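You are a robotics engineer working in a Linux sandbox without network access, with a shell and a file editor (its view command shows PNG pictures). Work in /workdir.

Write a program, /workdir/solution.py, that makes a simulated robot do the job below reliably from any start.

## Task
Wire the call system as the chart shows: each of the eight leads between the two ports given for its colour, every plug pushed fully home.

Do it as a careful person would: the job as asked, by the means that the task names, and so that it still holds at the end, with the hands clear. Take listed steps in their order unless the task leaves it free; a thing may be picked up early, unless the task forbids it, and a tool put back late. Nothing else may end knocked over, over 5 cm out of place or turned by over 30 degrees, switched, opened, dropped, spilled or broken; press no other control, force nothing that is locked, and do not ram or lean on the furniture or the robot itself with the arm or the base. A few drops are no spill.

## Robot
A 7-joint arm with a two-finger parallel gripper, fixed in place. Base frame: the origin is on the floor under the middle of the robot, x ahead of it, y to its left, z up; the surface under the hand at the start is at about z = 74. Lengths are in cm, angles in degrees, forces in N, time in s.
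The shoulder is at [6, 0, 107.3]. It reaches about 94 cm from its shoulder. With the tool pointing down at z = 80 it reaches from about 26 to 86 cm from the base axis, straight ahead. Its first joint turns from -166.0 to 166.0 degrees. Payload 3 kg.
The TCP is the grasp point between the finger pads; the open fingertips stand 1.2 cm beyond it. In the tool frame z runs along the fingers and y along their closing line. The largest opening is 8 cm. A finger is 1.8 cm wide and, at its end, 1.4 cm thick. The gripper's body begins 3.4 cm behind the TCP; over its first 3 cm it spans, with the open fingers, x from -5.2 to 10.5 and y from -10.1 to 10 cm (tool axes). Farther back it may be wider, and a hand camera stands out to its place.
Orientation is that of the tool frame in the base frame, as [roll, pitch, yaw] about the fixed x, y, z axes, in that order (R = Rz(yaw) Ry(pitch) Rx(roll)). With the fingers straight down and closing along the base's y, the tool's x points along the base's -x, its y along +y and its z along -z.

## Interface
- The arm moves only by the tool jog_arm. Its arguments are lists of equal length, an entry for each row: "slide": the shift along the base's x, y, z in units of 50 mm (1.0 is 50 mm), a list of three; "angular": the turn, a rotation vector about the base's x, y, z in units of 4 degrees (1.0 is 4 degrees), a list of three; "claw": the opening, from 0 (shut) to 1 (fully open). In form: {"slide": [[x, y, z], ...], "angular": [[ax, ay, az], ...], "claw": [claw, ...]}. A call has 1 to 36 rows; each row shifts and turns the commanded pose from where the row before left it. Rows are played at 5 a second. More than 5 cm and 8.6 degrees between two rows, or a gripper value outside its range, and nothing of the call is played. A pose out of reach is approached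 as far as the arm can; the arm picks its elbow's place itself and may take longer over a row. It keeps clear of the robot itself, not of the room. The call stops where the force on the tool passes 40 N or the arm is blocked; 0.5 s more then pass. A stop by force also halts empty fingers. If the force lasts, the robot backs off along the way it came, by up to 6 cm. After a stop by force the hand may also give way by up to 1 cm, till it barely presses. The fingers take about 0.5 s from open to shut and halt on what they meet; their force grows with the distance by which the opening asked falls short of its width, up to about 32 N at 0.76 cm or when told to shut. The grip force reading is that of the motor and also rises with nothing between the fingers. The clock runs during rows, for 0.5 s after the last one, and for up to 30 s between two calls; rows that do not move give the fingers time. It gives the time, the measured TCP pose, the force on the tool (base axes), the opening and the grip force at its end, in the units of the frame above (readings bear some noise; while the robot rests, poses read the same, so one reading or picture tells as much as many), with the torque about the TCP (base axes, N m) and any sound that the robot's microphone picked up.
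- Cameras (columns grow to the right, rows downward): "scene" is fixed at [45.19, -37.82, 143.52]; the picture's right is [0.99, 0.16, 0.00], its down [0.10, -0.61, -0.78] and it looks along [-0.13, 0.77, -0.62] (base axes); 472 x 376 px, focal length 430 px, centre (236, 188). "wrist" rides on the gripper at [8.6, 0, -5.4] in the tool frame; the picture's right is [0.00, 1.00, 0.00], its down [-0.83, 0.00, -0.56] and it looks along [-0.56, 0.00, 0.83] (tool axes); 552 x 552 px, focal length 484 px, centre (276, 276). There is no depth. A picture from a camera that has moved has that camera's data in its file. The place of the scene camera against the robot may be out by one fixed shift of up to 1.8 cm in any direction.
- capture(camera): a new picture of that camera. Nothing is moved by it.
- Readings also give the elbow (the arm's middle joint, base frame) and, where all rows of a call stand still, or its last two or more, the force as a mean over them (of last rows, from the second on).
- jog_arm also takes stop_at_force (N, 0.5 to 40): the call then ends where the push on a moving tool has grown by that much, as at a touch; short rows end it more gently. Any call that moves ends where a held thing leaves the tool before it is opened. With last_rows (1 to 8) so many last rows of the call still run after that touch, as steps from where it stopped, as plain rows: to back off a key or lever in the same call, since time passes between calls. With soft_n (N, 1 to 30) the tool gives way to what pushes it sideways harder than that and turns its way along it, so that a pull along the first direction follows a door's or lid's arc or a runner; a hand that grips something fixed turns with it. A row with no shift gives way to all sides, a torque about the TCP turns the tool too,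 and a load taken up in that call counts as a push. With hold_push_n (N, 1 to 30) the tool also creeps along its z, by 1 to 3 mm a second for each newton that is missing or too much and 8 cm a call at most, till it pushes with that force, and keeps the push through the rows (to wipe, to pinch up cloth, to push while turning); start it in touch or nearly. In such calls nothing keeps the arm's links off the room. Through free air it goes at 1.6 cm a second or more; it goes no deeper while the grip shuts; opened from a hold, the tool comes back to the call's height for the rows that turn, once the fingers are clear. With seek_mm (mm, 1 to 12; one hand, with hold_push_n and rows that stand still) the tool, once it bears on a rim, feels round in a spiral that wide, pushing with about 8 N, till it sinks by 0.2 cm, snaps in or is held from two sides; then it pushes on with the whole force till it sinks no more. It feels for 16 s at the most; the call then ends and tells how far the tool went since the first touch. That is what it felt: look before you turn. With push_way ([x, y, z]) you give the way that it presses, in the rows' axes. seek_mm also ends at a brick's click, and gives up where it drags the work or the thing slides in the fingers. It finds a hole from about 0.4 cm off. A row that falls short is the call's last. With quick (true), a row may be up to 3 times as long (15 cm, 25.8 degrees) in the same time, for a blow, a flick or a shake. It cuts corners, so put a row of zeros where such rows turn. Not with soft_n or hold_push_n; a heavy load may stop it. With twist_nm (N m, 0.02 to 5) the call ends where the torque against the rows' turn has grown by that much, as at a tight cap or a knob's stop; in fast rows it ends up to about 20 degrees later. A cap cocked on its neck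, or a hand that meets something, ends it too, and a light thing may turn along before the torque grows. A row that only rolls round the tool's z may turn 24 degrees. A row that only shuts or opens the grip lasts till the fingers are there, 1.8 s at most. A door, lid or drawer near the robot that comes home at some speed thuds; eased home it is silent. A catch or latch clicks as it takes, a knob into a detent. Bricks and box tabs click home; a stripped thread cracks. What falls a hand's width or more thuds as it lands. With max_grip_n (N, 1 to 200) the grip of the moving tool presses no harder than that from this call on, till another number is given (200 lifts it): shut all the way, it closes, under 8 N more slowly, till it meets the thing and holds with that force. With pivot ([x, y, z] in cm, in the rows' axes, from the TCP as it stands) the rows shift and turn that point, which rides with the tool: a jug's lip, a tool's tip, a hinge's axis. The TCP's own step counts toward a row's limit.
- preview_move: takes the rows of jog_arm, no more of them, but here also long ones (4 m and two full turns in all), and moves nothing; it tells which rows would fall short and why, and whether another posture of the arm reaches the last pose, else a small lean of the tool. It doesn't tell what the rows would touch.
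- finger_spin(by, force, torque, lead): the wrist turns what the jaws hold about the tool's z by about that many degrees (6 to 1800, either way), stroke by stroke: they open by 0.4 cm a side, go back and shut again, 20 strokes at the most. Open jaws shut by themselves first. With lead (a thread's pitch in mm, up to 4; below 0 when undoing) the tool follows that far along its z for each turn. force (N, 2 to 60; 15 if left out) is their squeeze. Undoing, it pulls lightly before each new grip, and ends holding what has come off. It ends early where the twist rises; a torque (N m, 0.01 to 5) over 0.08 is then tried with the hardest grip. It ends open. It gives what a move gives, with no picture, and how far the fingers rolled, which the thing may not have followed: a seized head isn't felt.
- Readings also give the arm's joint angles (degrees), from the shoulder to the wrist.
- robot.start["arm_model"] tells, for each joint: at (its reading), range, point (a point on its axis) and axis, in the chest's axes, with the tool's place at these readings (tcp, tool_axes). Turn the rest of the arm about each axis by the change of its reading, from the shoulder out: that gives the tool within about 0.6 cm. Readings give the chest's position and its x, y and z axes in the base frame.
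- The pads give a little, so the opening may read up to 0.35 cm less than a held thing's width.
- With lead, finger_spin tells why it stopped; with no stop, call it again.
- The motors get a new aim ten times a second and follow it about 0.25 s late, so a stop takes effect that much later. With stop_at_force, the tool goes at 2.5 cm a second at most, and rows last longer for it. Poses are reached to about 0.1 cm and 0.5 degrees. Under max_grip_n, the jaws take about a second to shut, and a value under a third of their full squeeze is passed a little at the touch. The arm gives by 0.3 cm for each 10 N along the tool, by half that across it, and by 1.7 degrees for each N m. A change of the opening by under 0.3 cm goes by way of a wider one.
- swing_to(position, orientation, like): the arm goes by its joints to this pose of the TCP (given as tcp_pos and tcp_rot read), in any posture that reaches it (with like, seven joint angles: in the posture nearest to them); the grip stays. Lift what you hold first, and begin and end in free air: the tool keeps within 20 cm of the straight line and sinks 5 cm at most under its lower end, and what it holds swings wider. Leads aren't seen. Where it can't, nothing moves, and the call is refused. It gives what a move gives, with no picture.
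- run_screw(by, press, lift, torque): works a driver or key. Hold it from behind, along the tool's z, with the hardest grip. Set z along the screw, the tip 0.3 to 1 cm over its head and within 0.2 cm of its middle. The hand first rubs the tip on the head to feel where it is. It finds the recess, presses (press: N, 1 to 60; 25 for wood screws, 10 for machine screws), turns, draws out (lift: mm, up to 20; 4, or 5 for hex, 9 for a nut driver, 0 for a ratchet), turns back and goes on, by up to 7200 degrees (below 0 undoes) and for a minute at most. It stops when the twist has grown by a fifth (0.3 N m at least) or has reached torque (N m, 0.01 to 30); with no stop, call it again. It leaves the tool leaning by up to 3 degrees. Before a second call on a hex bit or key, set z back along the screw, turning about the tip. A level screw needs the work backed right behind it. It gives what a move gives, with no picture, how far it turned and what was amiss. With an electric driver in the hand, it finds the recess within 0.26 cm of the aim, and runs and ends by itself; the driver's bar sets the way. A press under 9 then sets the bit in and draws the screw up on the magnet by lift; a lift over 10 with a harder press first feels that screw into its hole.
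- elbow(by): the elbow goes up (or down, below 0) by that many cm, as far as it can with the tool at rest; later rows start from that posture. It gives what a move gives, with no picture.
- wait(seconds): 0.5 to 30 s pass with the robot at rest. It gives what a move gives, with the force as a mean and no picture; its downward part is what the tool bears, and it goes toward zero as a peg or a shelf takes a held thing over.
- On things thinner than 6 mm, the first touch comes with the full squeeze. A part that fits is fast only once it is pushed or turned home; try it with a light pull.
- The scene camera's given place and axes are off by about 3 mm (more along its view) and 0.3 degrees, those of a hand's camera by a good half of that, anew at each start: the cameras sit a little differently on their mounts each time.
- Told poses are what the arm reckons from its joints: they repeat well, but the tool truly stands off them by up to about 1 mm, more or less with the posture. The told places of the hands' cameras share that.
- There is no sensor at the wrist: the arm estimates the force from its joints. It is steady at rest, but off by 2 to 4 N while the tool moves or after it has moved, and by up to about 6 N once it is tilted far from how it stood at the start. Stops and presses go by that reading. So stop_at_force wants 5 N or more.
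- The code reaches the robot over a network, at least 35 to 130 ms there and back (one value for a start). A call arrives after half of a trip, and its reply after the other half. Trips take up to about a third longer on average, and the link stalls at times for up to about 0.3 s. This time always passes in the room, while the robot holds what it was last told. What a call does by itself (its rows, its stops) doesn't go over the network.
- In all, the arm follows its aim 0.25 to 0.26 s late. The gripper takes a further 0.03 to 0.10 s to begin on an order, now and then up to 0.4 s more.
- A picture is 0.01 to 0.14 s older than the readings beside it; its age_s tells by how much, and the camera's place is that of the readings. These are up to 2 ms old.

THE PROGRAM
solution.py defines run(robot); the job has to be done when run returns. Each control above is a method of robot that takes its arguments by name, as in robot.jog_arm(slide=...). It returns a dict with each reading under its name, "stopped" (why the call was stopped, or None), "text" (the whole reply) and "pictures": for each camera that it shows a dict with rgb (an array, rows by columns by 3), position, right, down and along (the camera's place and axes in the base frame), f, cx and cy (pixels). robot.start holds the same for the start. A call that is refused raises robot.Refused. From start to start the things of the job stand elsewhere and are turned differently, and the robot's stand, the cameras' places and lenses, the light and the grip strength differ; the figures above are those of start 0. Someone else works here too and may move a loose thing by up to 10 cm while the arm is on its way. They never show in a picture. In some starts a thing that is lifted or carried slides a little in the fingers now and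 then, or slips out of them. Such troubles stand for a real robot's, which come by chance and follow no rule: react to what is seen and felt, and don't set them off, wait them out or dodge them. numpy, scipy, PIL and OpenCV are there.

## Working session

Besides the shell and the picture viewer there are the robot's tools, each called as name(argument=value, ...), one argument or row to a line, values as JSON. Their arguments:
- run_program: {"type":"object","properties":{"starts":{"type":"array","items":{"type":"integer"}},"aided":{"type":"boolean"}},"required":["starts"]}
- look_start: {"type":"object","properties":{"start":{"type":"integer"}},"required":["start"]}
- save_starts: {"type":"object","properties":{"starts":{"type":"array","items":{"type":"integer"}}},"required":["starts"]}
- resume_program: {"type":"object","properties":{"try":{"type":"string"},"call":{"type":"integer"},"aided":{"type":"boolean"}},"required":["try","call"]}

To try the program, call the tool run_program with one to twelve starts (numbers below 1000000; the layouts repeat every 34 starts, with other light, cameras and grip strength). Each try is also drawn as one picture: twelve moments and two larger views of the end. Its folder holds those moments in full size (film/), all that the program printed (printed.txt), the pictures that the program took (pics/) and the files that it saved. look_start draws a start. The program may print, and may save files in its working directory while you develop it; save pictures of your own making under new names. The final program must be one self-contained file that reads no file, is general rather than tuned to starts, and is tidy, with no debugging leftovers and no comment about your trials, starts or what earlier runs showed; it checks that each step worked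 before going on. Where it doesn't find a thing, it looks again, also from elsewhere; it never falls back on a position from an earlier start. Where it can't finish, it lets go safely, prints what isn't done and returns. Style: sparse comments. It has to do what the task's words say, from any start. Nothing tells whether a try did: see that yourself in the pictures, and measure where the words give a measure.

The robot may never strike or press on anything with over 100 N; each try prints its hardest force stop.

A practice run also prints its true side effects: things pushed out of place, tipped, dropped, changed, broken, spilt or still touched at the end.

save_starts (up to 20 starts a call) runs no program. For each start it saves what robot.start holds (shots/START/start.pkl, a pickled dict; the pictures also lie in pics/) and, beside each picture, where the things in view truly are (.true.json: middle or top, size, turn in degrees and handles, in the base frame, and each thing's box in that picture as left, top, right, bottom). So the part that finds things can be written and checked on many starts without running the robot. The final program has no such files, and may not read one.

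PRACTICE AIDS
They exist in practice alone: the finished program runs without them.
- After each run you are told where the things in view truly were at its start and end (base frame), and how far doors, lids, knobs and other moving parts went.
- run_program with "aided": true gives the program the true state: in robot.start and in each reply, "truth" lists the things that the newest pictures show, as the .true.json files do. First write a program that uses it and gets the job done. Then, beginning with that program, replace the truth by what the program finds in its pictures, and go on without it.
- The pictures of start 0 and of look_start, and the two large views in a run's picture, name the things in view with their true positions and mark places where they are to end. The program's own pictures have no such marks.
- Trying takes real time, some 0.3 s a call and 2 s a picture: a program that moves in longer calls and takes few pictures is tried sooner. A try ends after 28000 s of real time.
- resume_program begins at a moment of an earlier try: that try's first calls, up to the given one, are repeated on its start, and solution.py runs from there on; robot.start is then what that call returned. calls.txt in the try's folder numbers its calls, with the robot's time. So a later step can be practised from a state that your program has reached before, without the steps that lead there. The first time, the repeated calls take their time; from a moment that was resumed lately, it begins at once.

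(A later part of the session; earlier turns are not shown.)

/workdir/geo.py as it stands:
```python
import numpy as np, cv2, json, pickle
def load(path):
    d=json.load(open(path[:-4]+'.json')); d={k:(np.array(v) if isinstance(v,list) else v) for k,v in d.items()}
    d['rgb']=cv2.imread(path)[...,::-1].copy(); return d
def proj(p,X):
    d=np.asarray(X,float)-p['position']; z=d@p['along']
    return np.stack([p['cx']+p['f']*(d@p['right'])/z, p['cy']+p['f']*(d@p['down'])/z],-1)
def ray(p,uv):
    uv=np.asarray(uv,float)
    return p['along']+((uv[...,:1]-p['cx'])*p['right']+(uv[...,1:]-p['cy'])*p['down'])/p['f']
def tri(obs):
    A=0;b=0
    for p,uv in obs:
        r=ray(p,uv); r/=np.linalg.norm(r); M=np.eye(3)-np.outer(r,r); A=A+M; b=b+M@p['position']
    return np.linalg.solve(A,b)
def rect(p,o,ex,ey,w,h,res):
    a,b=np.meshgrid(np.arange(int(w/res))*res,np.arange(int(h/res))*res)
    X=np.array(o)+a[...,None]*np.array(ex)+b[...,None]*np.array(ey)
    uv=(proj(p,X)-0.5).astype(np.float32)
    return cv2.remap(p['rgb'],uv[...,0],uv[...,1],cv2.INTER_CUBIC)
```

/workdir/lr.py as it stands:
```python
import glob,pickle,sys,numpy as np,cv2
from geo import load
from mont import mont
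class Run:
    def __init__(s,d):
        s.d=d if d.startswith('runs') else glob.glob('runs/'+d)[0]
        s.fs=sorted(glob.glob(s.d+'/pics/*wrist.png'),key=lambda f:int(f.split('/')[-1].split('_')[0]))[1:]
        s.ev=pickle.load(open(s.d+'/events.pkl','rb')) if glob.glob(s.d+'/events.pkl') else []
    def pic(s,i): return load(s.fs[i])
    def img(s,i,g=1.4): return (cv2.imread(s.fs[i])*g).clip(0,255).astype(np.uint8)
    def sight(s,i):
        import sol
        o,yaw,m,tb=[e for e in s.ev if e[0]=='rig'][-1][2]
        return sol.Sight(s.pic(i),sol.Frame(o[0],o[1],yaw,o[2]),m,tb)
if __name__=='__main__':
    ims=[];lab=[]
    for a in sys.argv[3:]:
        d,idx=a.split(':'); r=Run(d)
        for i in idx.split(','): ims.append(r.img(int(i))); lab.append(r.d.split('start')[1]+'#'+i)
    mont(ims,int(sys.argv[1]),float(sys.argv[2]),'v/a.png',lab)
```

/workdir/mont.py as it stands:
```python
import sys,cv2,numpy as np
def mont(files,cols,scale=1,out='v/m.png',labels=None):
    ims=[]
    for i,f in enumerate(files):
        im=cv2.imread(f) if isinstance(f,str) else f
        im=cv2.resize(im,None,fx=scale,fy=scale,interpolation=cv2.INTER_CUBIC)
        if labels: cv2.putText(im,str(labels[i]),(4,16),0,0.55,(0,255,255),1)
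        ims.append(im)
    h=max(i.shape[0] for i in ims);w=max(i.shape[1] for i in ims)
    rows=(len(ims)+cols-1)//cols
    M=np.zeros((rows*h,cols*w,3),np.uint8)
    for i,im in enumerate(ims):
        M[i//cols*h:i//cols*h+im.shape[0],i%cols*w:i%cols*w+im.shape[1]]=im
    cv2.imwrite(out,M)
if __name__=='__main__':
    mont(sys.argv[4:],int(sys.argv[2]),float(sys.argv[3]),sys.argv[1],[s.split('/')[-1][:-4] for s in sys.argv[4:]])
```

run_program(
  starts=[407,408,409,410,411,412,413,414,415,416,417,432],
)

```text
start 407: the program ran to its end; ended at 1274 s after 687 calls; force stops 0; side effects: none; picture: runs/051_start407/film.png
truly, at the start (base frame, cm): white lead middle [3.2, 54.0, 74.3]; white plug middle [6.5, 65.7, 74.6], turned -24.0 degrees; white plug middle [10.1, 63.6, 74.6], turned -23.0 degrees; pink lead middle [13.1, 60.9, 74.4]; pink plug middle [19.6, 71.1, 74.6], turned -44.0 degrees; pink plug middle [22.9, 68.3, 74.6], turned -43.0 degrees; purple lead middle [19.1, 53.5, 74.3]; purple plug middle [28.6, 60.9, 74.6], turned -63.0 degrees; purple plug middle [30.6, 57.0, 74.6], turned -63.0 degrees; green lead middle [26.6, 46.4, 74.3]; green plug middle [35.2, 55.2, 74.6], turned -55.0 degrees; green plug middle [37.7, 51.6, 74.6], turned -55.0 degrees; red lead middle [35.0, 34.1, 74.3]; red plug middle [40.8, 44.6, 74.6], turned -39.0 degrees; red plug middle [44.2, 41.9, 74.6], turned -39.0 degrees; blue lead middle [47.2, 25.3, 74.3]
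truly, at the end (base frame, cm): white lead middle [25.8, 55.5, 77.2]; white plug middle [39.8, 55.8, 77.5], turned -45.0 degrees; white plug middle [30.8, 64.9, 77.5], turned 135.0 degrees; pink lead middle [16.2, 65.6, 76.7]; pink plug middle [15.8, 80.2, 77.5], turned -44.0 degrees; pink plug middle [25.0, 71.0, 77.5], turned -45.0 degrees; purple lead middle [22.5, 60.7, 75.9]; purple plug middle [18.8, 76.8, 77.5], turned -44.0 degrees; purple plug middle [36.8, 58.9, 77.5], turned -45.0 degrees; green lead middle [26.7, 55.1, 75.8]; green plug middle [28.0, 68.0, 77.5], turned -45.0 degrees; green plug middle [43.0, 53.0, 77.5], turned -46.0 degrees; red lead middle [50.1, 31.6, 75.9]; red plug middle [49.0, 46.6, 77.5], turned -42.0 degrees; red plug middle [66.2, 29.5, 77.5], turned -45.0 degrees; blue lead middle [47.1, 35.1, 76.1]
All eight leads are plugged in.

start 408: the program ran to its end; ended at 1227 s after 635 calls; force stops 0; side effects: none; picture: runs/051_start408/film.png
truly, at the start (base frame, cm): white lead middle [6.0, 59.8, 74.3]; white plug middle [15.2, 67.5, 74.6], turned -61.0 degrees; white plug middle [17.4, 63.7, 74.6], turned -61.0 degrees; pink lead middle [14.1, 55.8, 74.3]; pink plug middle [24.1, 62.9, 74.6], turned -65.0 degrees; pink plug middle [25.9, 58.9, 74.6], turned -65.0 degrees; purple lead middle [20.7, 44.8, 74.3]; purple plug middle [27.5, 54.7, 74.6], turned -45.0 degrees; purple plug middle [30.6, 51.5, 74.6], turned -45.0 degrees; green lead middle [29.0, 38.3, 74.3]; green plug middle [35.7, 48.5, 74.6], turned -44.0 degrees; green plug middle [38.9, 45.5, 74.6], turned -44.0 degrees; red lead middle [40.2, 33.8, 74.3]; red plug middle [44.8, 44.9, 74.6], turned -33.0 degrees; red plug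 middle [48.5, 42.5, 74.6], turned -33.0 degrees; blue lead middle [41.5, 24.4, 74.3]
truly, at the end (base frame, cm): white lead middle [30.6, 49.1, 75.8]; white plug middle [34.3, 61.3, 77.6], turned -45.0 degrees; white plug middle [43.4, 52.3, 77.5], turned -45.0 degrees; pink lead middle [23.4, 70.1, 80.3]; pink plug middle [19.4, 76.6, 77.5], turned -45.0 degrees; pink plug middle [28.5, 67.4, 77.5], turned -45.0 degrees; purple lead middle [25.6, 58.2, 77.7]; purple plug middle [22.3, 73.3, 77.6], turned -47.0 degrees; purple plug middle [40.3, 55.3, 77.5], turned -46.0 degrees; green lead middle [31.5, 49.4, 75.7]; green plug middle [31.5, 64.5, 77.5], turned -45.0 degrees; green plug middle [46.6, 49.4, 77.5], turned -45.0 degrees; red lead middle [53.1, 28.9, 76.3]; red plug middle [52.4, 43.2, 77.5], turned -48.0 degrees; red plug middle [69.7, 25.9, 77.5], turned -46.0 degrees; blue lead middle [47.9, 32.5, 75.8]
All eight leads are plugged in.

start 409: the program ran to its end; ended at 1371 s after 739 calls; force stops 0; side effects: none; picture: runs/051_start409/film.png
truly, at the start (base frame, cm): white lead middle [42.4, 50.7, 74.3]; white plug middle [53.9, 47.4, 74.6], turned -116.0 degrees; white plug middle [52.0, 43.5, 74.6], turned -116.0 degrees; pink lead middle [37.5, 28.3, 74.5]; pink plug middle [46.1, 36.8, 74.6], turned -48.0 degrees; pink plug middle [48.4, 33.9, 74.6], turned -56.0 degrees; purple lead middle [34.7, 31.8, 74.4]; purple plug middle [46.1, 27.8, 74.6], turned -116.0 degrees; purple plug middle [44.1, 24.8, 74.7], turned -117.0 degrees; green lead middle [42.1, 20.6, 74.4]; green plug middle [54.1, 18.4, 74.6], turned -107.0 degrees; green plug middle [52.6, 14.4, 74.6], turned -112.0 degrees; red lead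 middle [37.1, 8.4, 74.3]; red plug middle [49.1, 10.0, 74.6], turned -93.0 degrees; red plug middle [48.8, 5.6, 74.6], turned -93.0 degrees; blue lead middle [35.8, 0.4, 74.3]
truly, at the end (base frame, cm): white lead middle [46.2, 22.5, 75.8]; white plug middle [57.6, 29.1, 77.4], turned -89.0 degrees; white plug middle [57.6, 16.3, 77.5], turned -90.0 degrees; pink lead middle [48.0, 39.4, 75.8]; pink plug middle [57.9, 50.5, 77.5], turned -89.0 degrees; pink plug middle [57.9, 37.5, 77.5], turned -89.0 degrees; purple lead middle [48.3, 34.1, 75.6]; purple plug middle [57.6, 46.0, 77.5], turned -90.0 degrees; purple plug middle [57.6, 20.6, 77.5], turned -90.0 degrees; green lead middle [48.8, 24.7, 75.8]; green plug middle [57.9, 33.3, 77.5], turned -90.0 degrees; green plug middle [57.9, 12.1, 77.5], turned -92.0 degrees; red lead middle [47.8, -8.0, 76.0]; red plug middle [57.7, 3.4, 77.5], turned -90.0 degrees; red plug middle [57.7, -21.0, 77.5], turned -90.0 degrees; blue lead middle [47.3, -1.0, 75.7]
All eight leads are plugged in.

start 410: the program ran to its end; ended at 920 s after 450 calls; force stops 0; side effects: none; picture: runs/051_start410/film.png
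truly, at the start (base frame, cm): white lead middle [35.0, 40.2, 74.2]; white plug middle [44.5, 47.5, 74.6], turned -63.0 degrees; white plug middle [46.5, 43.6, 74.6], turned -63.0 degrees; pink lead middle [44.8, 44.2, 74.7]; pink plug middle [57.0, 44.0, 74.6], turned -102.0 degrees; pink plug middle [56.1, 39.7, 74.6], turned -102.0 degrees; purple lead middle [47.2, 19.3, 74.4]; purple plug middle [58.0, 24.4, 74.6], turned -74.0 degrees; purple plug middle [59.2, 20.1, 74.6], turned -74.0 degrees; green lead middle [36.6, 17.8, 74.5]; green plug middle [48.6, 18.3, 74.6], turned -97.0 degrees; green plug middle [48.6, 15.0, 74.6], turned -93.0 degrees; red lead middle [39.3, 12.5, 74.3]; red plug middle [51.1, 10.0, 74.6], turned -111.0 degrees; red plug middle [49.5, 6.4, 74.6], turned -107.0 degrees; blue lead middle [40.0, -3.4, 74.3]
truly, at the end (base frame, cm): white lead middle [51.2, 22.5, 75.9]; white plug middle [62.5, 29.1, 77.6], turned -90.0 degrees; white plug middle [62.6, 16.3, 77.5], turned -90.0 degrees; pink lead middle [51.2, 43.4, 75.8]; pink plug middle [62.9, 50.5, 77.5], turned -89.0 degrees; pink plug middle [62.9, 37.5, 77.5], turned -91.0 degrees; purple lead middle [52.9, 33.2, 75.9]; purple plug middle [62.7, 46.0, 77.5], turned -90.0 degrees; purple plug middle [62.6, 20.6, 77.5], turned -90.0 degrees; green lead middle [52.1, 22.8, 75.8]; green plug middle [62.9, 33.3, 77.5], turned -90.0 degrees; green plug middle [62.9, 12.0, 77.5], turned -90.0 degrees; red lead middle [52.6, -8.9, 76.2]; red plug middle [62.7, 3.4, 77.5], turned -90.0 degrees; red plug middle [62.7, -21.0, 77.5], turned -90.0 degrees; blue lead middle [51.3, 1.3, 75.6]
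All eight leads are plugged in.

start 411: the program ran to its end; ended at 935 s after 448 calls; force stops 0; side effects: none; picture: runs/051_start411/film.png
truly, at the start (base frame, cm): white lead middle [0.9, 54.4, 74.3]; white plug middle [5.8, 65.4, 74.6], turned -35.0 degrees; white plug middle [9.4, 62.9, 74.6], turned -35.0 degrees; pink lead middle [7.1, 49.2, 74.3]; pink plug middle [13.2, 59.9, 74.6], turned -40.0 degrees; pink plug middle [16.5, 57.0, 74.6], turned -40.0 degrees; purple lead middle [17.3, 49.5, 74.3]; purple plug middle [25.2, 58.5, 74.6], turned -52.0 degrees; purple plug middle [27.9, 55.1, 74.6], turned -52.0 degrees; green lead middle [17.4, 38.3, 74.3]; green plug middle [27.4, 47.7, 74.6], turned -55.0 degrees; green plug middle [26.5, 42.9, 74.6], turned -38.0 degrees; red lead middle [22.7, 34.2, 74.4]; red plug middle [31.6, 39.8, 74.6], turned -79.0 degrees; red plug middle [35.4, 37.3, 74.6], turned -69.0 degrees; blue lead middle [40.6, 22.4, 74.3]
truly, at the end (base frame, cm): white lead middle [23.7, 49.1, 75.5]; white plug middle [27.2, 61.3, 77.4], turned -45.0 degrees; white plug middle [36.3, 52.3, 77.5], turned -45.0 degrees; pink lead middle [8.8, 63.6, 75.7]; pink plug middle [12.3, 76.6, 77.5], turned -45.0 degrees; pink plug middle [21.5, 67.5, 77.5], turned -45.0 degrees; purple lead middle [18.9, 56.8, 76.1]; purple plug middle [15.3, 73.2, 77.5], turned -44.0 degrees; purple plug middle [33.3, 55.3, 77.5], turned -45.0 degrees; green lead middle [23.3, 51.5, 75.5]; green plug middle [24.5, 64.5, 77.5], turned -45.0 degrees; green plug middle [39.5, 49.4, 77.5], turned -46.0 degrees; red lead middle [46.8, 27.8, 75.6]; red plug middle [45.4, 43.2, 77.5], turned -45.0 degrees; red plug middle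 [62.7, 25.9, 77.5], turned -45.0 degrees; blue lead middle [43.6, 31.7, 75.8]
All eight leads are plugged in.

start 412: the program ran to its end; ended at 1225 s after 620 calls; force stops 1, the hardest at 40 N; side effects: none; picture: runs/051_start412/film.png
truly, at the start (base frame, cm): white lead middle [2.3, 53.6, 74.3]; white plug middle [10.5, 62.4, 74.6], turned -53.0 degrees; white plug middle [13.1, 58.9, 74.6], turned -53.0 degrees; pink lead middle [11.8, 40.5, 74.3]; pink plug middle [18.1, 51.1, 74.6], turned -41.0 degrees; pink plug middle [21.4, 48.2, 74.6], turned -41.0 degrees; purple lead middle [20.7, 39.4, 74.3]; purple plug middle [28.0, 48.9, 74.6], turned -48.0 degrees; purple plug middle [31.0, 45.6, 74.6], turned -48.0 degrees; green lead middle [29.7, 32.4, 74.3]; green plug middle [36.8, 42.3, 74.6], turned -46.0 degrees; green plug middle [39.9, 39.2, 74.6], turned -46.0 degrees; red lead middle [35.7, 20.3, 74.3]; red plug middle [40.8, 30.9, 74.6], turned -42.0 degrees; red plug middle [44.8, 28.5, 74.6], turned -35.0 degrees; blue lead middle [41.3, 21.1, 74.3]
truly, at the end (base frame, cm): white lead middle [30.9, 41.7, 75.5]; white plug middle [34.3, 54.3, 77.5], turned -45.0 degrees; white plug middle [43.4, 45.2, 77.5], turned -45.0 degrees; pink lead middle [16.0, 56.5, 75.7]; pink plug middle [19.4, 69.6, 77.5], turned -45.0 degrees; pink plug middle [28.6, 60.4, 77.5], turned -45.0 degrees; purple lead middle [24.5, 50.4, 75.8]; purple plug middle [22.4, 66.2, 77.5], turned -44.0 degrees; purple plug middle [40.3, 48.3, 77.5], turned -45.0 degrees; green lead middle [31.5, 42.3, 75.6]; green plug middle [31.5, 57.4, 77.5], turned -45.0 degrees; green plug middle [46.6, 42.4, 77.5], turned -45.0 degrees;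 red lead middle [53.9, 20.5, 75.9]; red plug middle [52.5, 36.1, 77.5], turned -45.0 degrees; red plug middle [69.7, 18.9, 77.5], turned -48.0 degrees; blue lead middle [45.6, 27.0, 75.7]
All eight leads are plugged in.

start 413: the program ran to its end; ended at 3902 s after 2030 calls; force stops 9, the hardest at 58 N; side effects: none; picture: runs/051_start413/film.png
truly, at the start (base frame, cm): white lead middle [6.9, 57.4, 74.3]; white plug middle [12.5, 68.0, 74.6], turned -38.0 degrees; white plug middle [16.0, 65.3, 74.6], turned -38.0 degrees; pink lead middle [10.3, 51.5, 74.6]; pink plug middle [21.2, 56.7, 74.6], turned 117.0 degrees; pink plug middle [22.0, 52.8, 74.6], turned 93.0 degrees; purple lead middle [21.2, 45.4, 74.3]; purple plug middle [32.3, 49.3, 74.6], turned -79.0 degrees; purple plug middle [33.3, 45.0, 74.6], turned -81.0 degrees; green lead middle [31.0, 25.7, 74.3]; green plug middle [34.0, 37.7, 74.6], turned -25.0 degrees; green plug middle [37.8, 35.8, 74.6], turned -26.0 degrees; red lead middle [34.7, 23.4, 74.4]; red plug middle [41.4, 33.3, 74.6], turned -40.0 degrees; red plug middle [44.4, 30.7, 74.6], turned -45.0 degrees; blue lead middle [47.5, 19.7, 74.3]
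truly, at the end (base frame, cm): white lead middle [32.1, 41.9, 75.7]; white plug middle [34.3, 54.2, 77.4], turned 135.0 degrees; white plug middle [43.4, 45.2, 77.5], turned 135.0 degrees; pink lead middle [24.3, 55.8, 76.1]; pink plug middle [19.4, 69.5, 77.5], turned 137.0 degrees; pink plug middle [28.5, 60.3, 77.5], turned 136.0 degrees; purple lead middle [11.5, 51.9, 76.0]; purple plug middle [15.7, 34.4, 75.0], turned -109.0 degrees; purple plug middle [22.4, 66.2, 77.6], turned 135.0 degrees; green lead middle [31.5, 44.8, 76.5]; green plug middle [31.5, 57.4, 77.5], turned -47.0 degrees; green plug middle [46.6, 42.3, 77.5], turned 135.0 degrees; red lead middle [54.7, 20.0, 76.1]; red plug middle [52.5, 36.1, 77.6], turned -46.0 degrees; red plug middle [69.8, 18.9, 77.5], turned -45.0 degrees; blue lead middle [46.0, 26.5, 75.8]
Not done: purple plug in computer VIDEO

start 414: the program ran to its end; ended at 1387 s after 762 calls; force stops 0; side effects: none; picture: runs/051_start414/film.png
truly, at the start (base frame, cm): white lead middle [-2.1, 53.1, 74.3]; white plug middle [3.0, 63.9, 74.6], turned -35.0 degrees; white plug middle [6.6, 61.4, 74.6], turned -36.0 degrees; pink lead middle [7.6, 57.2, 74.3]; pink plug middle [12.6, 68.7, 74.6], turned -45.0 degrees; pink plug middle [15.7, 65.6, 74.6], turned -45.0 degrees; purple lead middle [9.0, 43.1, 74.3]; purple plug middle [19.3, 49.1, 74.6], turned -70.0 degrees; purple plug middle [20.8, 45.0, 74.6], turned -70.0 degrees; green lead middle [26.6, 40.6, 74.3]; green plug middle [33.2, 50.9, 74.6], turned -43.0 degrees; green plug middle [36.5, 47.9, 74.6], turned -43.0 degrees; red lead middle [33.0, 28.8, 74.3]; red plug middle [38.6, 39.4, 74.6], turned -38.0 degrees;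 red plug middle [42.0, 36.7, 74.6], turned -38.0 degrees; blue lead middle [34.3, 21.2, 74.3]
truly, at the end (base frame, cm): white lead middle [23.0, 49.9, 76.1]; white plug middle [27.2, 61.4, 77.5], turned -45.0 degrees; white plug middle [36.3, 52.3, 77.5], turned -45.0 degrees; pink lead middle [14.8, 61.5, 77.0]; pink plug middle [12.3, 76.6, 77.5], turned -44.0 degrees; pink plug middle [21.3, 67.3, 77.5], turned -45.0 degrees; purple lead middle [20.4, 56.3, 76.7]; purple plug middle [15.3, 73.2, 77.5], turned -43.0 degrees; purple plug middle [33.3, 55.3, 77.5], turned -45.0 degrees; green lead middle [24.9, 49.1, 76.2]; green plug middle [24.5, 64.5, 77.5], turned -45.0 degrees; green plug middle [39.5, 49.4, 77.5], turned -45.0 degrees; red lead middle [46.8, 27.7, 76.3]; red plug middle [45.4, 43.2, 77.5], turned -45.0 degrees; red plug middle [62.7, 25.9, 77.5], turned -45.0 degrees; blue lead middle [39.0, 33.4, 75.8]
All eight leads are plugged in.

start 415: the program ran to its end; ended at 1332 s after 629 calls; force stops 0; side effects: none; picture: runs/051_start415/film.png
truly, at the start (base frame, cm): white lead middle [3.5, 46.9, 74.3]; white plug middle [6.7, 58.8, 74.6], turned -24.0 degrees; white plug middle [10.2, 56.4, 74.6], turned -25.0 degrees; pink lead middle [11.0, 52.1, 74.3]; pink plug middle [20.3, 59.8, 74.6], turned -59.0 degrees; pink plug middle [22.7, 56.1, 74.6], turned -59.0 degrees; purple lead middle [19.8, 43.5, 74.3]; purple plug middle [26.6, 53.4, 74.6], turned -45.0 degrees; purple plug middle [29.7, 50.3, 74.6], turned -45.0 degrees; green lead middle [31.0, 31.8, 74.4]; green plug middle [30.9, 43.8, 74.6], turned -13.0 degrees; green plug middle [34.2, 43.6, 74.6], turned -3.0 degrees; red lead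 middle [32.6, 30.1, 74.4]; red plug middle [40.2, 39.9, 74.6], turned -52.0 degrees; red plug middle [42.6, 36.0, 74.6], turned -42.0 degrees; blue lead middle [36.4, 21.5, 74.3]
truly, at the end (base frame, cm): white lead middle [27.5, 45.0, 76.3]; white plug middle [39.8, 48.8, 77.5], turned 135.0 degrees; white plug middle [30.8, 57.8, 77.4], turned 135.0 degrees; pink lead middle [12.3, 60.2, 75.6]; pink plug middle [15.8, 73.1, 77.5], turned -45.0 degrees; pink plug middle [25.0, 63.9, 77.5], turned -45.0 degrees; purple lead middle [21.0, 53.9, 75.8]; purple plug middle [18.8, 69.7, 77.5], turned -45.0 degrees; purple plug middle [36.8, 51.8, 77.5], turned -45.0 degrees; green lead middle [29.2, 47.0, 76.4]; green plug middle [28.0, 60.9, 77.5], turned 135.0 degrees; green plug middle [43.1, 45.9, 77.5], turned 135.0 degrees; red lead middle [50.8, 23.5, 76.0]; red plug middle [49.0, 39.5, 77.5], turned -42.0 degrees; red plug middle [66.2, 22.4, 77.5], turned -45.0 degrees; blue lead middle [42.6, 29.9, 75.7]
All eight leads are plugged in.

start 416: the program ran to its end; ended at 959 s after 478 calls; force stops 0; side effects: none; picture: runs/051_start416/film.png
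truly, at the start (base frame, cm): white lead middle [1.3, 54.1, 74.2]; white plug middle [7.4, 64.4, 74.6], turned -41.0 degrees; white plug middle [10.7, 61.6, 74.6], turned -41.0 degrees; pink lead middle [14.3, 60.2, 74.3]; pink plug middle [21.4, 70.3, 74.6], turned -49.0 degrees; pink plug middle [24.3, 67.0, 74.6], turned -49.0 degrees; purple lead middle [17.9, 47.4, 74.3]; purple plug middle [25.0, 57.0, 74.6], turned -47.0 degrees; purple plug middle [28.0, 53.8, 74.6], turned -47.0 degrees; green lead middle [29.3, 35.9, 74.4]; green plug middle [31.7, 47.8, 74.6], turned -20.0 degrees; green plug middle [35.8, 46.4, 74.6], turned -20.0 degrees; red lead middle [39.6, 34.7, 74.5]; red plug middle [47.6, 43.7, 74.6], turned -58.0 degrees; red plug middle [49.9, 39.9, 74.6], turned -58.0 degrees; blue lead middle [32.3, 28.6, 74.3]
truly, at the end (base frame, cm): white lead middle [27.2, 52.3, 75.9]; white plug middle [30.8, 64.9, 77.5], turned -45.0 degrees; white plug middle [39.8, 55.8, 77.5], turned -45.0 degrees; pink lead middle [12.5, 67.1, 75.7]; pink plug middle [15.8, 80.2, 77.5], turned -45.0 degrees; pink plug middle [25.0, 71.0, 77.5], turned -45.0 degrees; purple lead middle [21.2, 60.8, 75.8]; purple plug middle [18.9, 76.8, 77.5], turned -44.0 degrees; purple plug middle [36.8, 58.9, 77.5], turned -45.0 degrees; green lead middle [31.4, 51.5, 76.1]; green plug middle [28.0, 68.0, 77.5], turned -44.0 degrees; green plug middle [43.1, 53.0, 77.5], turned -45.0 degrees; red lead middle [49.6, 32.7, 76.7]; red plug middle [49.0, 46.7, 77.5], turned -45.0 degrees; red plug middle [66.2, 29.5, 77.5], turned -45.0 degrees; blue lead middle [42.3, 40.3, 76.1]
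All eight leads are plugged in.

start 417: the program ran to its end; ended at 1091 s after 556 calls; force stops 0; side effects: none; picture: runs/051_start417/film.png
truly, at the start (base frame, cm): white lead middle [-6.3, 55.9, 74.2]; white plug middle [1.8, 64.8, 74.6], turned -53.0 degrees; white plug middle [4.5, 61.3, 74.6], turned -53.0 degrees; pink lead middle [4.5, 54.3, 74.3]; pink plug middle [13.1, 63.0, 74.6], turned -55.0 degrees; pink plug middle [15.6, 59.4, 74.6], turned -55.0 degrees; purple lead middle [13.5, 44.7, 74.3]; purple plug middle [22.4, 52.8, 74.6], turned -59.0 degrees; purple plug middle [24.7, 49.0, 74.6], turned -59.0 degrees; green lead middle [21.3, 38.0, 74.3]; green plug middle [29.9, 46.7, 74.6], turned -55.0 degrees; green plug middle [32.4, 43.1, 74.6], turned -55.0 degrees; red lead middle [31.0, 33.2, 74.3]; red plug middle [38.1, 42.9, 74.6], turned -46.0 degrees; red plug middle [41.1, 39.6, 74.6], turned -47.0 degrees; blue lead middle [29.0, 26.6, 74.4]
truly, at the end (base frame, cm): white lead middle [22.3, 51.2, 76.0]; white plug middle [27.3, 61.3, 77.5], turned -45.0 degrees; white plug middle [36.3, 52.3, 77.5], turned -45.0 degrees; pink lead middle [12.1, 61.9, 75.7]; pink plug middle [12.3, 76.6, 77.5], turned -44.0 degrees; pink plug middle [21.5, 67.4, 77.5], turned -44.0 degrees; purple lead middle [19.6, 56.4, 76.4]; purple plug middle [15.3, 73.2, 77.5], turned -44.0 degrees; purple plug middle [33.2, 55.3, 77.5], turned -45.0 degrees; green lead middle [23.4, 51.2, 75.8]; green plug middle [24.5, 64.5, 77.5], turned -45.0 degrees; green plug middle [39.5, 49.4, 77.5], turned -46.0 degrees; red lead middle [47.0, 27.4, 76.1]; red plug middle [45.4, 43.2, 77.5], turned -45.0 degrees; red plug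 middle [62.7, 25.9, 77.5], turned -45.0 degrees; blue lead middle [38.9, 33.6, 75.7]
All eight leads are plugged in.

start 432: the program ran to its end; ended at 1387 s after 670 calls; force stops 0; side effects: none; picture: runs/051_start432/film.png
truly, at the start (base frame, cm): white lead middle [42.0, 42.3, 74.3]; white plug middle [52.9, 48.0, 74.6], turned -69.0 degrees; white plug middle [53.6, 43.9, 74.6], turned -73.0 degrees; pink lead middle [39.0, 36.8, 74.3]; pink plug middle [50.5, 38.5, 74.6], turned -94.0 degrees; pink plug middle [51.5, 34.7, 74.6], turned -90.0 degrees; purple lead middle [39.6, 27.0, 74.3]; purple plug middle [51.5, 28.5, 74.6], turned -93.0 degrees; purple plug middle [51.3, 24.1, 74.6], turned -93.0 degrees; green lead middle [37.3, 12.4, 74.4]; green plug middle [47.6, 18.5, 74.6], turned -73.0 degrees; green plug middle [49.6, 14.4, 74.6], turned -72.0 degrees; red lead middle [37.0, 10.4, 74.4]; red plug middle [49.0, 9.0, 74.6], turned -111.0 degrees; red plug middle [47.6, 4.8, 74.6], turned -104.0 degrees; blue lead middle [32.6, -4.6, 74.3]
truly, at the end (base frame, cm): white lead middle [46.4, 24.3, 75.7]; white plug middle [57.6, 29.2, 77.4], turned -90.0 degrees; white plug middle [57.6, 16.4, 77.5], turned -91.0 degrees; pink lead middle [49.4, 38.8, 76.5]; pink plug middle [57.9, 50.5, 77.5], turned -89.0 degrees; pink plug middle [57.9, 37.5, 77.5], turned -90.0 degrees; purple lead middle [47.9, 33.2, 76.2]; purple plug middle [57.6, 46.1, 77.5], turned -92.0 degrees; purple plug middle [57.6, 20.7, 77.5], turned -90.0 degrees; green lead middle [47.2, 22.7, 75.7]; green plug middle [57.9, 33.3, 77.5], turned -90.0 degrees; green plug middle [57.9, 12.0, 77.5], turned -90.0 degrees; red lead middle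 [47.7, -8.8, 75.8]; red plug middle [57.6, 3.4, 77.6], turned -89.0 degrees; red plug middle [57.7, -21.0, 77.5], turned -90.0 degrees; blue lead middle [46.3, 1.8, 75.6]
All eight leads are plugged in.
```

```bash
cd /workdir && python3 sl.py '051_start413' | cut -c1-2500; grep -n '!move' runs/051_start413/log.txt | grep -v 'grown\|grew' | cut -c1-200 | head -40; grep '!move' runs/051_start412/log.txt | cut -c1-200
```

```text
== runs/051_start413/log.txt ['3892', '#658']
   13 #3  order (blue yellow orange red pink purple green white)
  ok: blue blue yellow yellow orange orange red red pink pink purple purple green green white
   852 #96 white 1 #99(-6.3 36.6 0.4 y28 p-0 r-2) g1.08 #102p1.01@-9 35 b2.6 #105pinf !POP(-7 36 3) TAKE1.05 spot -12 24 UNSEATED sender VIDEO
   975 #128 white 1 #131(-8.9 23.4 1.8 y-41 p-40 r72) gnone #134p0.33@-11 25 b3.6 TAKE0.37 spot -18 10 !F(-20 12 5) !F(-19 14 2)
   1030 #136 white 1 #139(-15.8 13.4 1.1 y-21 p11 r-4) g0.17 TAKE1.46 !F(-13 7 9) LOW WAY insT SEATED computer USB 15
   1098 #148 purple 8 not seen close
   1132 #159 purple 8 not seen close
   1167 #170 purple 8 not seen close PULL OUT computer VIDEO g0.11 TAKE1.90 !POP(-4 10 4) !F(-5 10 5) !POP(-9 18 20) LIFTED [-23.86 20.99 13.80] spot -18 24 UNSEATED computer USB
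   1311 #200 purple 2 #203(-15.5 21.1 0.6 y89 p-7 r4) g3.61 #206(-18.1 24.9 1.5 y4 p20 r103) gnone #209p0.55@-19 13 b10.1 TAKE0.34 spot -17 5 !F(-24 7 4)
   1371 #212 purple 2 #215(-15.7 15.4 0.9 y43 p-10 r9) g9.11 #218(-18.2 25.3 1.4 y11 p21 r90) gnone #221p0.32@-21 11 b7.1 TAKE0.34 spot -21 -2 !F(-22 9 3)
   1425 #224 purple 2 #227(-16.2 14.6 1.1 y40 p-13 r19) g10.84 #230(-18.2 25.3 1.4 y11 p21 r89) gnone #233p0.15@-20 12 b4.6 TAKE0.34 spot -23 14 !F(-21 12 2)
   1480 #236 purple 2 #239(-16.5 14.1 1.0 y37 p-13 r18) g8.07 #242(-18.0 24.9 1.4 y4 p21 r90) gnone #245p0.12@-20 12 b4.1 #248p0.07@-21 24 b3.6 TAKE0.37 spot -22 30
   1540 #250 purple 1 #253(-16.5 14.2 1.1 y37 p-15 r17) g5.06 #256(-23.0 31.2 1.4 y11 p21 r89) gnone #259p0.11@-20 12 b4.1 #262p0.12@-26 30 b3.6 PULL OUT sound USB g0.00 TAKE1.50 !POP(-4 19 4) LIFTED [-24.03 14.09 13.69] spot -22 19
  ok: purple
   1712 #276 purple 2 #279(-23.2 27.6 1.1 y-174 p-2 r96) g0.56 TAKE1.09 spot -12 36
   1763 #282 purple 1 #285(-12.9 35.4 1.2 y71 p-15 r85) g0.30 TAKE1.09 spot -20 37
   1811 #289 purple 2 #292(-20.1 36.3 1.4 y75 p-22 r84) g0.38 TAKE1.09 spot -13 31
   1857 #295 purple 1 #298(-13.5 31.4 1.2 y21 p-9 r55) g0.20 TAKE1.05 spot -12 40
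   1903 #302 purple 2 #305(-12.9 38.0 1.4 y48 p-23 r83) g0.38 TAKE1.09 spot -28 30
   1960 #310 purple 3 #313(-29.5 29.3 1.8 y112 p-36 r82) gnone #316p0.08@-29 27 b3.1 TAKE0.65 spot -22 31 !F(-25 30 2)
   2012 #318 purple 1 #321(-24.5 29.8 1.1 y53 p1 r68) g0.26 TAKE1.09 spot -19 18
   2070 #324 purple 1 #327(-19.1 23.4 1.0 y36 p-3 r49) g0.23 TAKE2.04 diagonal 2.04 light 1.43 !F(-19 23 3) pressed 1.39 [0.03 0.07 0.64] (1.60 -0.30 2.80) flattened 1.05 spot -8 17
   2140 #332 purple 3 #335(-6.9 19.2 1.6 y36 p-37 r-47) gnone #338p0.16@-9 18 b3.1 TAKE0.37 spot -8 15
   2184 #340 white 1 #343(-20.1 16.6 0.8 y-140 p-6 r-13) gnone #346(-26.3 21.0 1.3 y12 p3 r52) g0.19 TAKE1.05 spot -14 32
   2245 #349 white 1 #352(-14.0 31.1 0.9 y-8 p-4 r119) g0.23 TAKE1.05 spot -9 13
   2296 #355 white 1 #358(-9.5 13.0 0.7 y-48 p-5 r90) g0.32 TAKE1.09 spot -12 2
  ok: white
   2391 #366 white 1 #369(-20.3 16.8 1.1 y-143 p-3 r-35) gnone #372p1.45@-17 19 b4.1 #375p0.78@-14 15 b13.1 TAKE0.37 spot -10 14 !F(-18 11 2) !F(-17 12 2)
  ok: white
   2492 #382 purple 1 #385(-2.1 23.1 0.7 y109 p-2 r-6) gnone #388pinf #391pinf PULL OUT computer VIDEO g0.11 TAKE1.90 !POP(-4 10 4) LIFTED [-23.66 21.18 14.17] spot -27 7
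  ok: purple
   2667 #405 purple 2 #408(-24.1 12.4 0.9 y-63 p-1 r95) g0.30 TAKE1.09 spot -12 5
   2716 #411 purple 1 #414(-12.2 6.0 1.5 y320 p-32 r37) g2.57 #417p0.83@-15 15 b10.1 TAKE0.34 spot -10 16
   2768 #420 purple 2 #423(-16.5 10.6 0.9 y-43 p-1 r95) g1.17 #426p0.28@-19 13 b3.1 !F(-18 13 2) TAKE-1 !F(-11 13 17) SNAG !F(-10 11 18) SNAG !F(-8 12 19) SNAG !F(-7 10 19) SNAG !F(-6 11 19) SNAG !F(-5 11 19) SNAG !LIM44(-11 10 19) SWING !LIM50(-12 9 19) !LIM53(-14 8 18) !LIM46(-13 9 19) SWING !LIM45(-14 8 18)
   2833 #435 purple 2 !POP(-19 6 10) !POP(-19 14 10) #438(-16.5 9.9 0.9 y-45 p-0 r96) g1.12 #441p0.26@-19 15 b6.1 TAKE0.37 spot -14 13 UNSEATED sound LINE UNSEATED computer USB
   2926 #468 purple 2 #471(-14.7 13.6 1.0 y-20 p2 r91) g1.58 #474p0.16@-18 16 b4.1 TAKE0.34 spot -12 24
   2981 #478 purple 3 #481(-11.5 26.5 0.9 y24 p1 r89) g1.13 #484p0.13@-15 26 b4.1 TAKE1.05 spot -28 20
   3052 #489 green 3 #492(-28.1 21.4 1.0 y52 p-23 r3) g0.64 TAKE1.05 insF0.75 -0.37 0.29 pushF pushF spot -12 23
  ok: green
   3209 #509 white 8 #512(-1.7 5.6 1.6 y-176 p1 r-4) gnone #515pinf !LIM40(15 7 10) SWING #518pinf
   3269 #526 white 8 #529(-1.6 5.7 1.6 y-176 p2 r-3) gnone #532pinf #535pinf
   3320 #543 white 8 #546(-1.7 5.6 1.8 y-172 p8 r18) gnone #549pinf #552pinf PULL OUT sound USB g0.00 TAKE1.50 !POP(-4 19 4) LIFTED [-23.78 14.02 13.93] spot -27 10
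  ok: white
   3486 #567 white 1 #570(-9.9 18.4 1.3 y6 p-20 r3) g1.12 #573p0.67@-18 16 b9.6 TAKE0.34 spot -15 20 !F(-23 16 2) !LIM40(-22 16 1)
   3554 #582 white 8 not seen close
   3590 #593 white 8 not seen close PULL OUT computer USB g0.00 TAKE1.50 !POP(-4 6 5) LIFTED [-23.72 10.37 14.20] spot -22 0
  ok: white
   3754 #613 white 1 #616(-10.9 19.1 1.1 y2 p-24 r1) g0.74 TAKE1.50 !F(-11 18 7) LOW WAY insT SEATED sound USB 15 PRESS computer SOUND g0.00 TAKE1.05 pressed [-1.73 1.58 4.44] (-11.90 -10.20 6.00) None
120:880 #105   !move [-7.27 36.30 2.70] pop (3.90 -0.30 -0.20) None
147:1013 #134   !move [-20.07 11.93 4.85] None (3.00 2.70 -1.40) stopped in row 14: the force on the tool changed by as much as was asked; the commanded pose now lies on the row's line, as far along a
148:1016 #135   !move [-19.09 13.51 1.66] None (0.80 -0.90 1.00) stopped in row 9: the force on the tool changed by as much as was asked; the commanded pose now lies on the row's line, as far along as
153:1054 #139   !move [-13.04 6.81 8.92] None (0.90 5.30 -3.20) stopped in row 35: the force on the tool changed by as much as was asked; the commanded pose now lies on the row's line, as far along as
167:1200 #178   !move [-4.06 10.13 4.45] pop (4.30 -1.40 -2.60) None
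169:1202 #178   !move [-4.87 10.15 4.99] None (5.90 0.90 -2.60) stopped in row 4: the force on the tool changed by as much as was asked; the commanded pose now lies on the row's line, as far along as 
170:1210 #178   !move [-9.24 18.05 20.40] pop (2.70 -1.50 -2.90) None
197:1353 #209   !move [-24.18 7.28 3.75] None (2.70 1.30 -1.50) stopped in row 23: the force on the tool changed by as much as was asked; the commanded pose now lies on the row's line, as far along as
206:1407 #221   !move [-22.37 8.72 2.54] None (1.10 2.40 -3.10) stopped in row 7: the force on the tool changed by as much as was asked; the commanded pose now lies on the row's line, as far along as 
215:1461 #233   !move [-21.31 11.70 2.14] None (4.40 1.20 -1.00) stopped in row 7: the force on the tool changed by as much as was asked; the commanded pose now lies on the row's line, as far along as
235:1591 #267   !move [-4.00 18.67 4.30] pop (2.60 1.20 -0.60) None
282:1995 #316   !move [-24.66 29.66 2.11] None (1.10 -1.50 -1.00) stopped in row 25: the force on the tool changed by as much as was asked; the commanded pose now lies on the row's line, as far along 
295:2094 #327   !move [-19.34 23.22 2.61] None (1.60 -0.30 2.80) stopped in row 5: the force on the tool changed by as much as was asked; the commanded pose now lies on the row's line, as far along as
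340:2428 #375   !move [-17.61 11.22 2.31] None (3.20 1.80 -0.20) stopped in row 19: the force on the tool changed by as much as was asked; the commanded pose now lies on the row's line, as far along a
341:2430 #376   !move [-16.62 12.30 1.62] None (3.30 -2.50 8.60) stopped in row 5: the force on the tool changed by as much as was asked; the commanded pose now lies on the row's line, as far along as
357:2533 #396   !move [-4.27 10.28 4.39] pop (3.20 -0.10 -0.50) None
384:2791 #426   !move [-18.48 12.86 1.69] None (3.00 -2.60 1.00) stopped in row 5: the force on the tool changed by as much as was asked; the commanded pose now lies on the row's line, as far along as
386:2802 #427   !move [-11.38 12.75 17.21] None (5.30 -1.80 -9.30) stopped in row 5: the force on the tool changed by as much as was asked; the commanded pose now lies on the row's line, as far along 
388:2805 #428   !move [-9.71 10.82 17.68] None (0.80 4.90 -5.20) stopped in row 4: the force on the tool changed by as much as was asked; the commanded pose now lies on the row's line, as far along as
390:2809 #429   !move [-7.59 11.87 18.89] None (5.20 -2.70 -6.40) stopped in row 6: the force on the tool changed by as much as was asked; the commanded pose now lies on the row's line, as far along a
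392:2812 #430   !move [-6.90 10.33 18.85] None (-1.20 3.80 -8.30) stopped in row 6: the force on the tool changed by as much as was asked; the commanded pose now lies on the row's line, as far along a
394:2816 #431   !move [-6.10 11.43 19.21] None (1.80 0.90 -8.70) stopped in row 4: the force on the tool changed by as much as was asked; the commanded pose now lies on the row's line, as far along as
396:2819 #432   !move [-5.12 11.28 19.15] None (1.30 1.10 -7.60) stopped in row 4: the force on the tool changed by as much as was asked; the commanded pose now lies on the row's line, as far along as
398:2824 #433   !move [-10.79 9.81 18.93] None (6.60 -2.80 -9.00) stopped in row 7: the force on the tool passed its limit at 44 N (the readings are from after the stop); the commanded pose is now the
400:2827 #433   !move [-12.45 9.43 18.85] None (9.20 1.70 -17.90) stopped in row 3: the force on the tool passed its limit at 50 N (the readings are from after the stop); the commanded pose is now the
401:2830 #434   !move [-13.54 8.33 18.32] None (5.60 9.10 -18.00) stopped in row 2: the force on the tool passed its limit at 53 N (the readings are from after the stop); the commanded pose is now the
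402:2831 #434   !move [-13.15 8.53 18.73] None (5.30 7.70 -16.90) stopped in row 1: the force on the tool passed its limit at 46 N (the readings are from after the stop); the commanded pose is now the
404:2833 #434   !move [-14.04 8.17 18.36] None (8.80 12.80 -18.70) stopped in row 2: the force on the tool passed its limit at 45 N (the readings are from after the stop); the commanded pose is now th
406:2836 #435   !move [-18.51 5.81 10.07] pop (3.50 2.50 -0.80) None
407:2838 #436   !move [-18.62 13.65 10.04] pop (5.70 -0.90 -1.00) None
466:3229 #517   !move [14.54 7.11 10.15] None (-3.60 -3.30 1.60) stopped in row 4: the force on the tool passed its limit at 40 N (the readings are from after the stop); the commanded pose is now the 
482:3363 #557   !move [-4.32 18.56 4.40] pop (2.30 -0.30 -0.70) None
501:3515 #573   !move [-23.38 16.01 1.94] None (3.00 2.60 1.10) stopped in row 14: the force on the tool changed by as much as was asked; the commanded pose now lies on the row's line, as far along as
502:3517 #574   !move [-21.63 15.63 1.29] None (2.30 -1.20 -0.30) stopped in row 5: the force on the tool passed its limit at 40 N (the readings are from after the stop); the commanded pose is now the
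510:3622 #601   !move [-4.30 5.76 4.64] pop (1.90 1.40 -0.90) None
527:3774 #616   !move [-11.49 18.09 6.78] None (3.10 6.70 -2.30) stopped in row 15: the force on the tool changed by as much as was asked; the commanded pose now lies on the row's line, as far along a
477 #64   !move [-16.38 -15.42 2.15] None (2.40 5.60 0.40) stopped in row 8: the force on the tool changed by as much as was asked; the commanded pose now lies on the row's line, as far along as the t
527 #77   !move [-4.65 -2.84 4.24] pop (1.20 2.40 0.10) None
668 #90   !move [-23.53 -14.38 1.31] None (1.30 0.90 -0.50) stopped in row 4: the force on the tool passed its limit at 40 N (the readings are from after the stop); the commanded pose is now the measu
```

```bash
cd /workdir && sed -n 108,166p runs/051_start413/log.txt | cut -c1-210; python3 lr.py 5 0.62 051_start413:96,99,102,105,106,107,128,136,140,141
```

```text
793 #91 grip 1.10 rel [-0.45 0.06 0.97] skew 0.00 gap 2.60 lean 6 entry [-1.40 2.42]
802 #94 inspect white [-7.14 43.69 0.52 7.77 -2.78 3.93] 0.84 
802 #94 grip 0.00 rel [-0.45 0.07 0.97] skew 0.00 gap 2.60 lean 6 entry [0.00 0.00]
813 #94 take 1.50 [0.03 -0.01 0.05] (0.60 -1.40 0.30)
834 #95 held [0.31 0.00 -1.06] 1.50
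840 #95 insert True [0.01 -0.08 -0.06] it sank and bears again, or is h
840 #95 SEATED sound USB 15
852 #96 find white 1 (([-6.39 36.58 0.57 30.13] 0.89))
858 #99 inspect white [-6.35 36.62 0.39 28.48 -0.35 -1.98] 0.84 
858 #99 grip 1.08 rel [-0.84 0.00 0.97] skew -22.00 gap 3.45 lean 6 entry [-0.00 -4.20]
865 #102 pinch 1.01 [-8.69 35.34 1.44] [28.48 -9.00] gap 1.50 head/behind (28.48 2.60) entry [0.70 0.00]
872 #105 pinch inf [1.00 0.59 0.57 0.64 0.59 0.48 0.37 0.37 0.13 0.10 0.03 0.00 0.00 -0.00 -0.06 0.20 0.67 0.83 0.83 0.70 -0.04 0.00 0.78 0.79 0.81 0.78 0.71 0.45 0.61 0.25 0.55]
880 #105   !move [-7.27 36.30 2.70] pop (3.90 -0.30 -0.20) None
883 #105 take 1.05 [-0.02 0.08 0.12] (3.10 0.80 3.00)
902 #106 held [0.69 0.00 -1.17] 1.05
902 #106 spot -12.00 24.00 hand [-12.45 24.21 3.29] [-25.00 6.00] 4.84
938 #109 seat sender SOUND [-0.00 -0.01 0.00] [0.76 1.14] 0.87 
940 #110 seat sender VIDEO [3.86 0.05 0.22] [-0.57 -4.84] 0.00 
943 #112 seat sender VIDEO [3.92 0.00 0.24] [0.39 -4.87] 0.00 
946 #114 seat sound SCREEN [-0.23 0.02 -0.05] [-0.15 0.76] 0.79 
948 #115 seat sound LINE [-0.11 0.02 -0.17] [-0.79 0.19] 0.82 
950 #116 seat sound USB [0.07 -0.00 0.03] [0.27 -0.54] 0.87 
952 #117 seat computer VIDEO [0.06 0.01 -0.00] [-0.15 3.10] 0.89 
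955 #119 seat computer SOUND [0.03 0.08 0.02] [-0.48 1.31] 0.83 
957 #120 seat computer NET [0.08 0.02 -0.00] [-0.09 1.69] 0.85 
958 #121 seat computer POWER [0.01 0.04 0.00] [-0.25 -0.40] 0.83 
962 #123 seat hub NET 1 [0.09 0.08 -0.06] [-0.36 0.64] 0.88 
962 #123 seat hub NET 2 [0.01 -0.00 -0.02] [0.67 2.05] 0.87 
964 #124 seat hub POWER [0.02 0.05 0.04] [0.08 1.65] 0.84 
967 #126 seat power OUT 1 [-0.03 0.07 0.00] [-0.28 1.05] 0.81 
969 #127 seat power OUT 2 [-0.09 0.06 0.04] [-0.32 3.03] 0.81 
969 #127 seat power NET [0.04 0.09 0.02] [-0.20 1.27] 0.87 
969 #127 UNSEATED sender VIDEO
975 #128 find white 1 (([-8.26 23.60 0.56 -64.10] 0.74))
981 #131 inspect white [-8.87 23.44 1.82 -41.17 -39.57 72.24] 0.70 
981 #131 grip none
988 #134 pinch 0.33 [-10.92 25.31 3.91] [-49.62 -0.00] gap 1.62 head/behind (-49.62 3.60) entry [0.00 0.00]
1000 #134 take 0.37 [0.03 0.04 0.06] (3.20 0.60 -0.20)
1001 #134 spot -18.00 10.00 hand [-21.26 11.52 1.35] [-25.00 -0.00] 3.54
1013 #134   !move [-20.07 11.93 4.85] None (3.00 2.70 -1.40) stopped in row 14: the force on the tool changed by as much as was asked; the commanded pose now lies on the row's line, as far along as the tool got
1016 #135   !move [-19.09 13.51 1.66] None (0.80 -0.90 1.00) stopped in row 9: the force on the tool changed by as much as was asked; the commanded pose now lies on the row's line, as far along as the tool got
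1030 #136 find white 1 (([-15.41 13.35 0.61 -19.65] 0.85))
1036 #139 inspect white [-15.81 13.41 1.12 -20.90 10.52 -4.27] 0.64 
1036 #139 grip 0.17 rel [-0.07 -0.08 1.12] skew 0.00 gap 2.60 lean 6 entry [0.00 0.00]
1046 #139 take 1.46 [-0.01 0.03 0.02] (2.30 -0.50 0.50)
1054 #139   !move [-13.04 6.81 8.92] None (0.90 5.30 -3.20) stopped in row 35: the force on the tool changed by as much as was asked; the commanded pose now lies on the row's line, as far along as the tool got
1054 #139 LOW WAY
1060 #140 held [-0.04 -0.00 -1.15] 1.46
1067 #140 insert True [0.21 -0.10 0.03] it sank and bears again, or is h
1067 #140 SEATED computer USB 15
1098 #148 find purple 8 ()
1108 #151 not seen close
1132 #159 find purple 8 ()
1143 #162 not seen close
1167 #170 find purple 8 ()
1177 #173 not seen close
1177 #173 PULL OUT computer VIDEO
1189 #178 grip 0.11 rel [-0.45 0.00 0.97] skew 0.00 gap 2.52 lean 6 entry [0.00 0.00]
1198 #178 take 1.90 [0.08 0.01 -0.02] (0.10 -0.40 -1.00)
```

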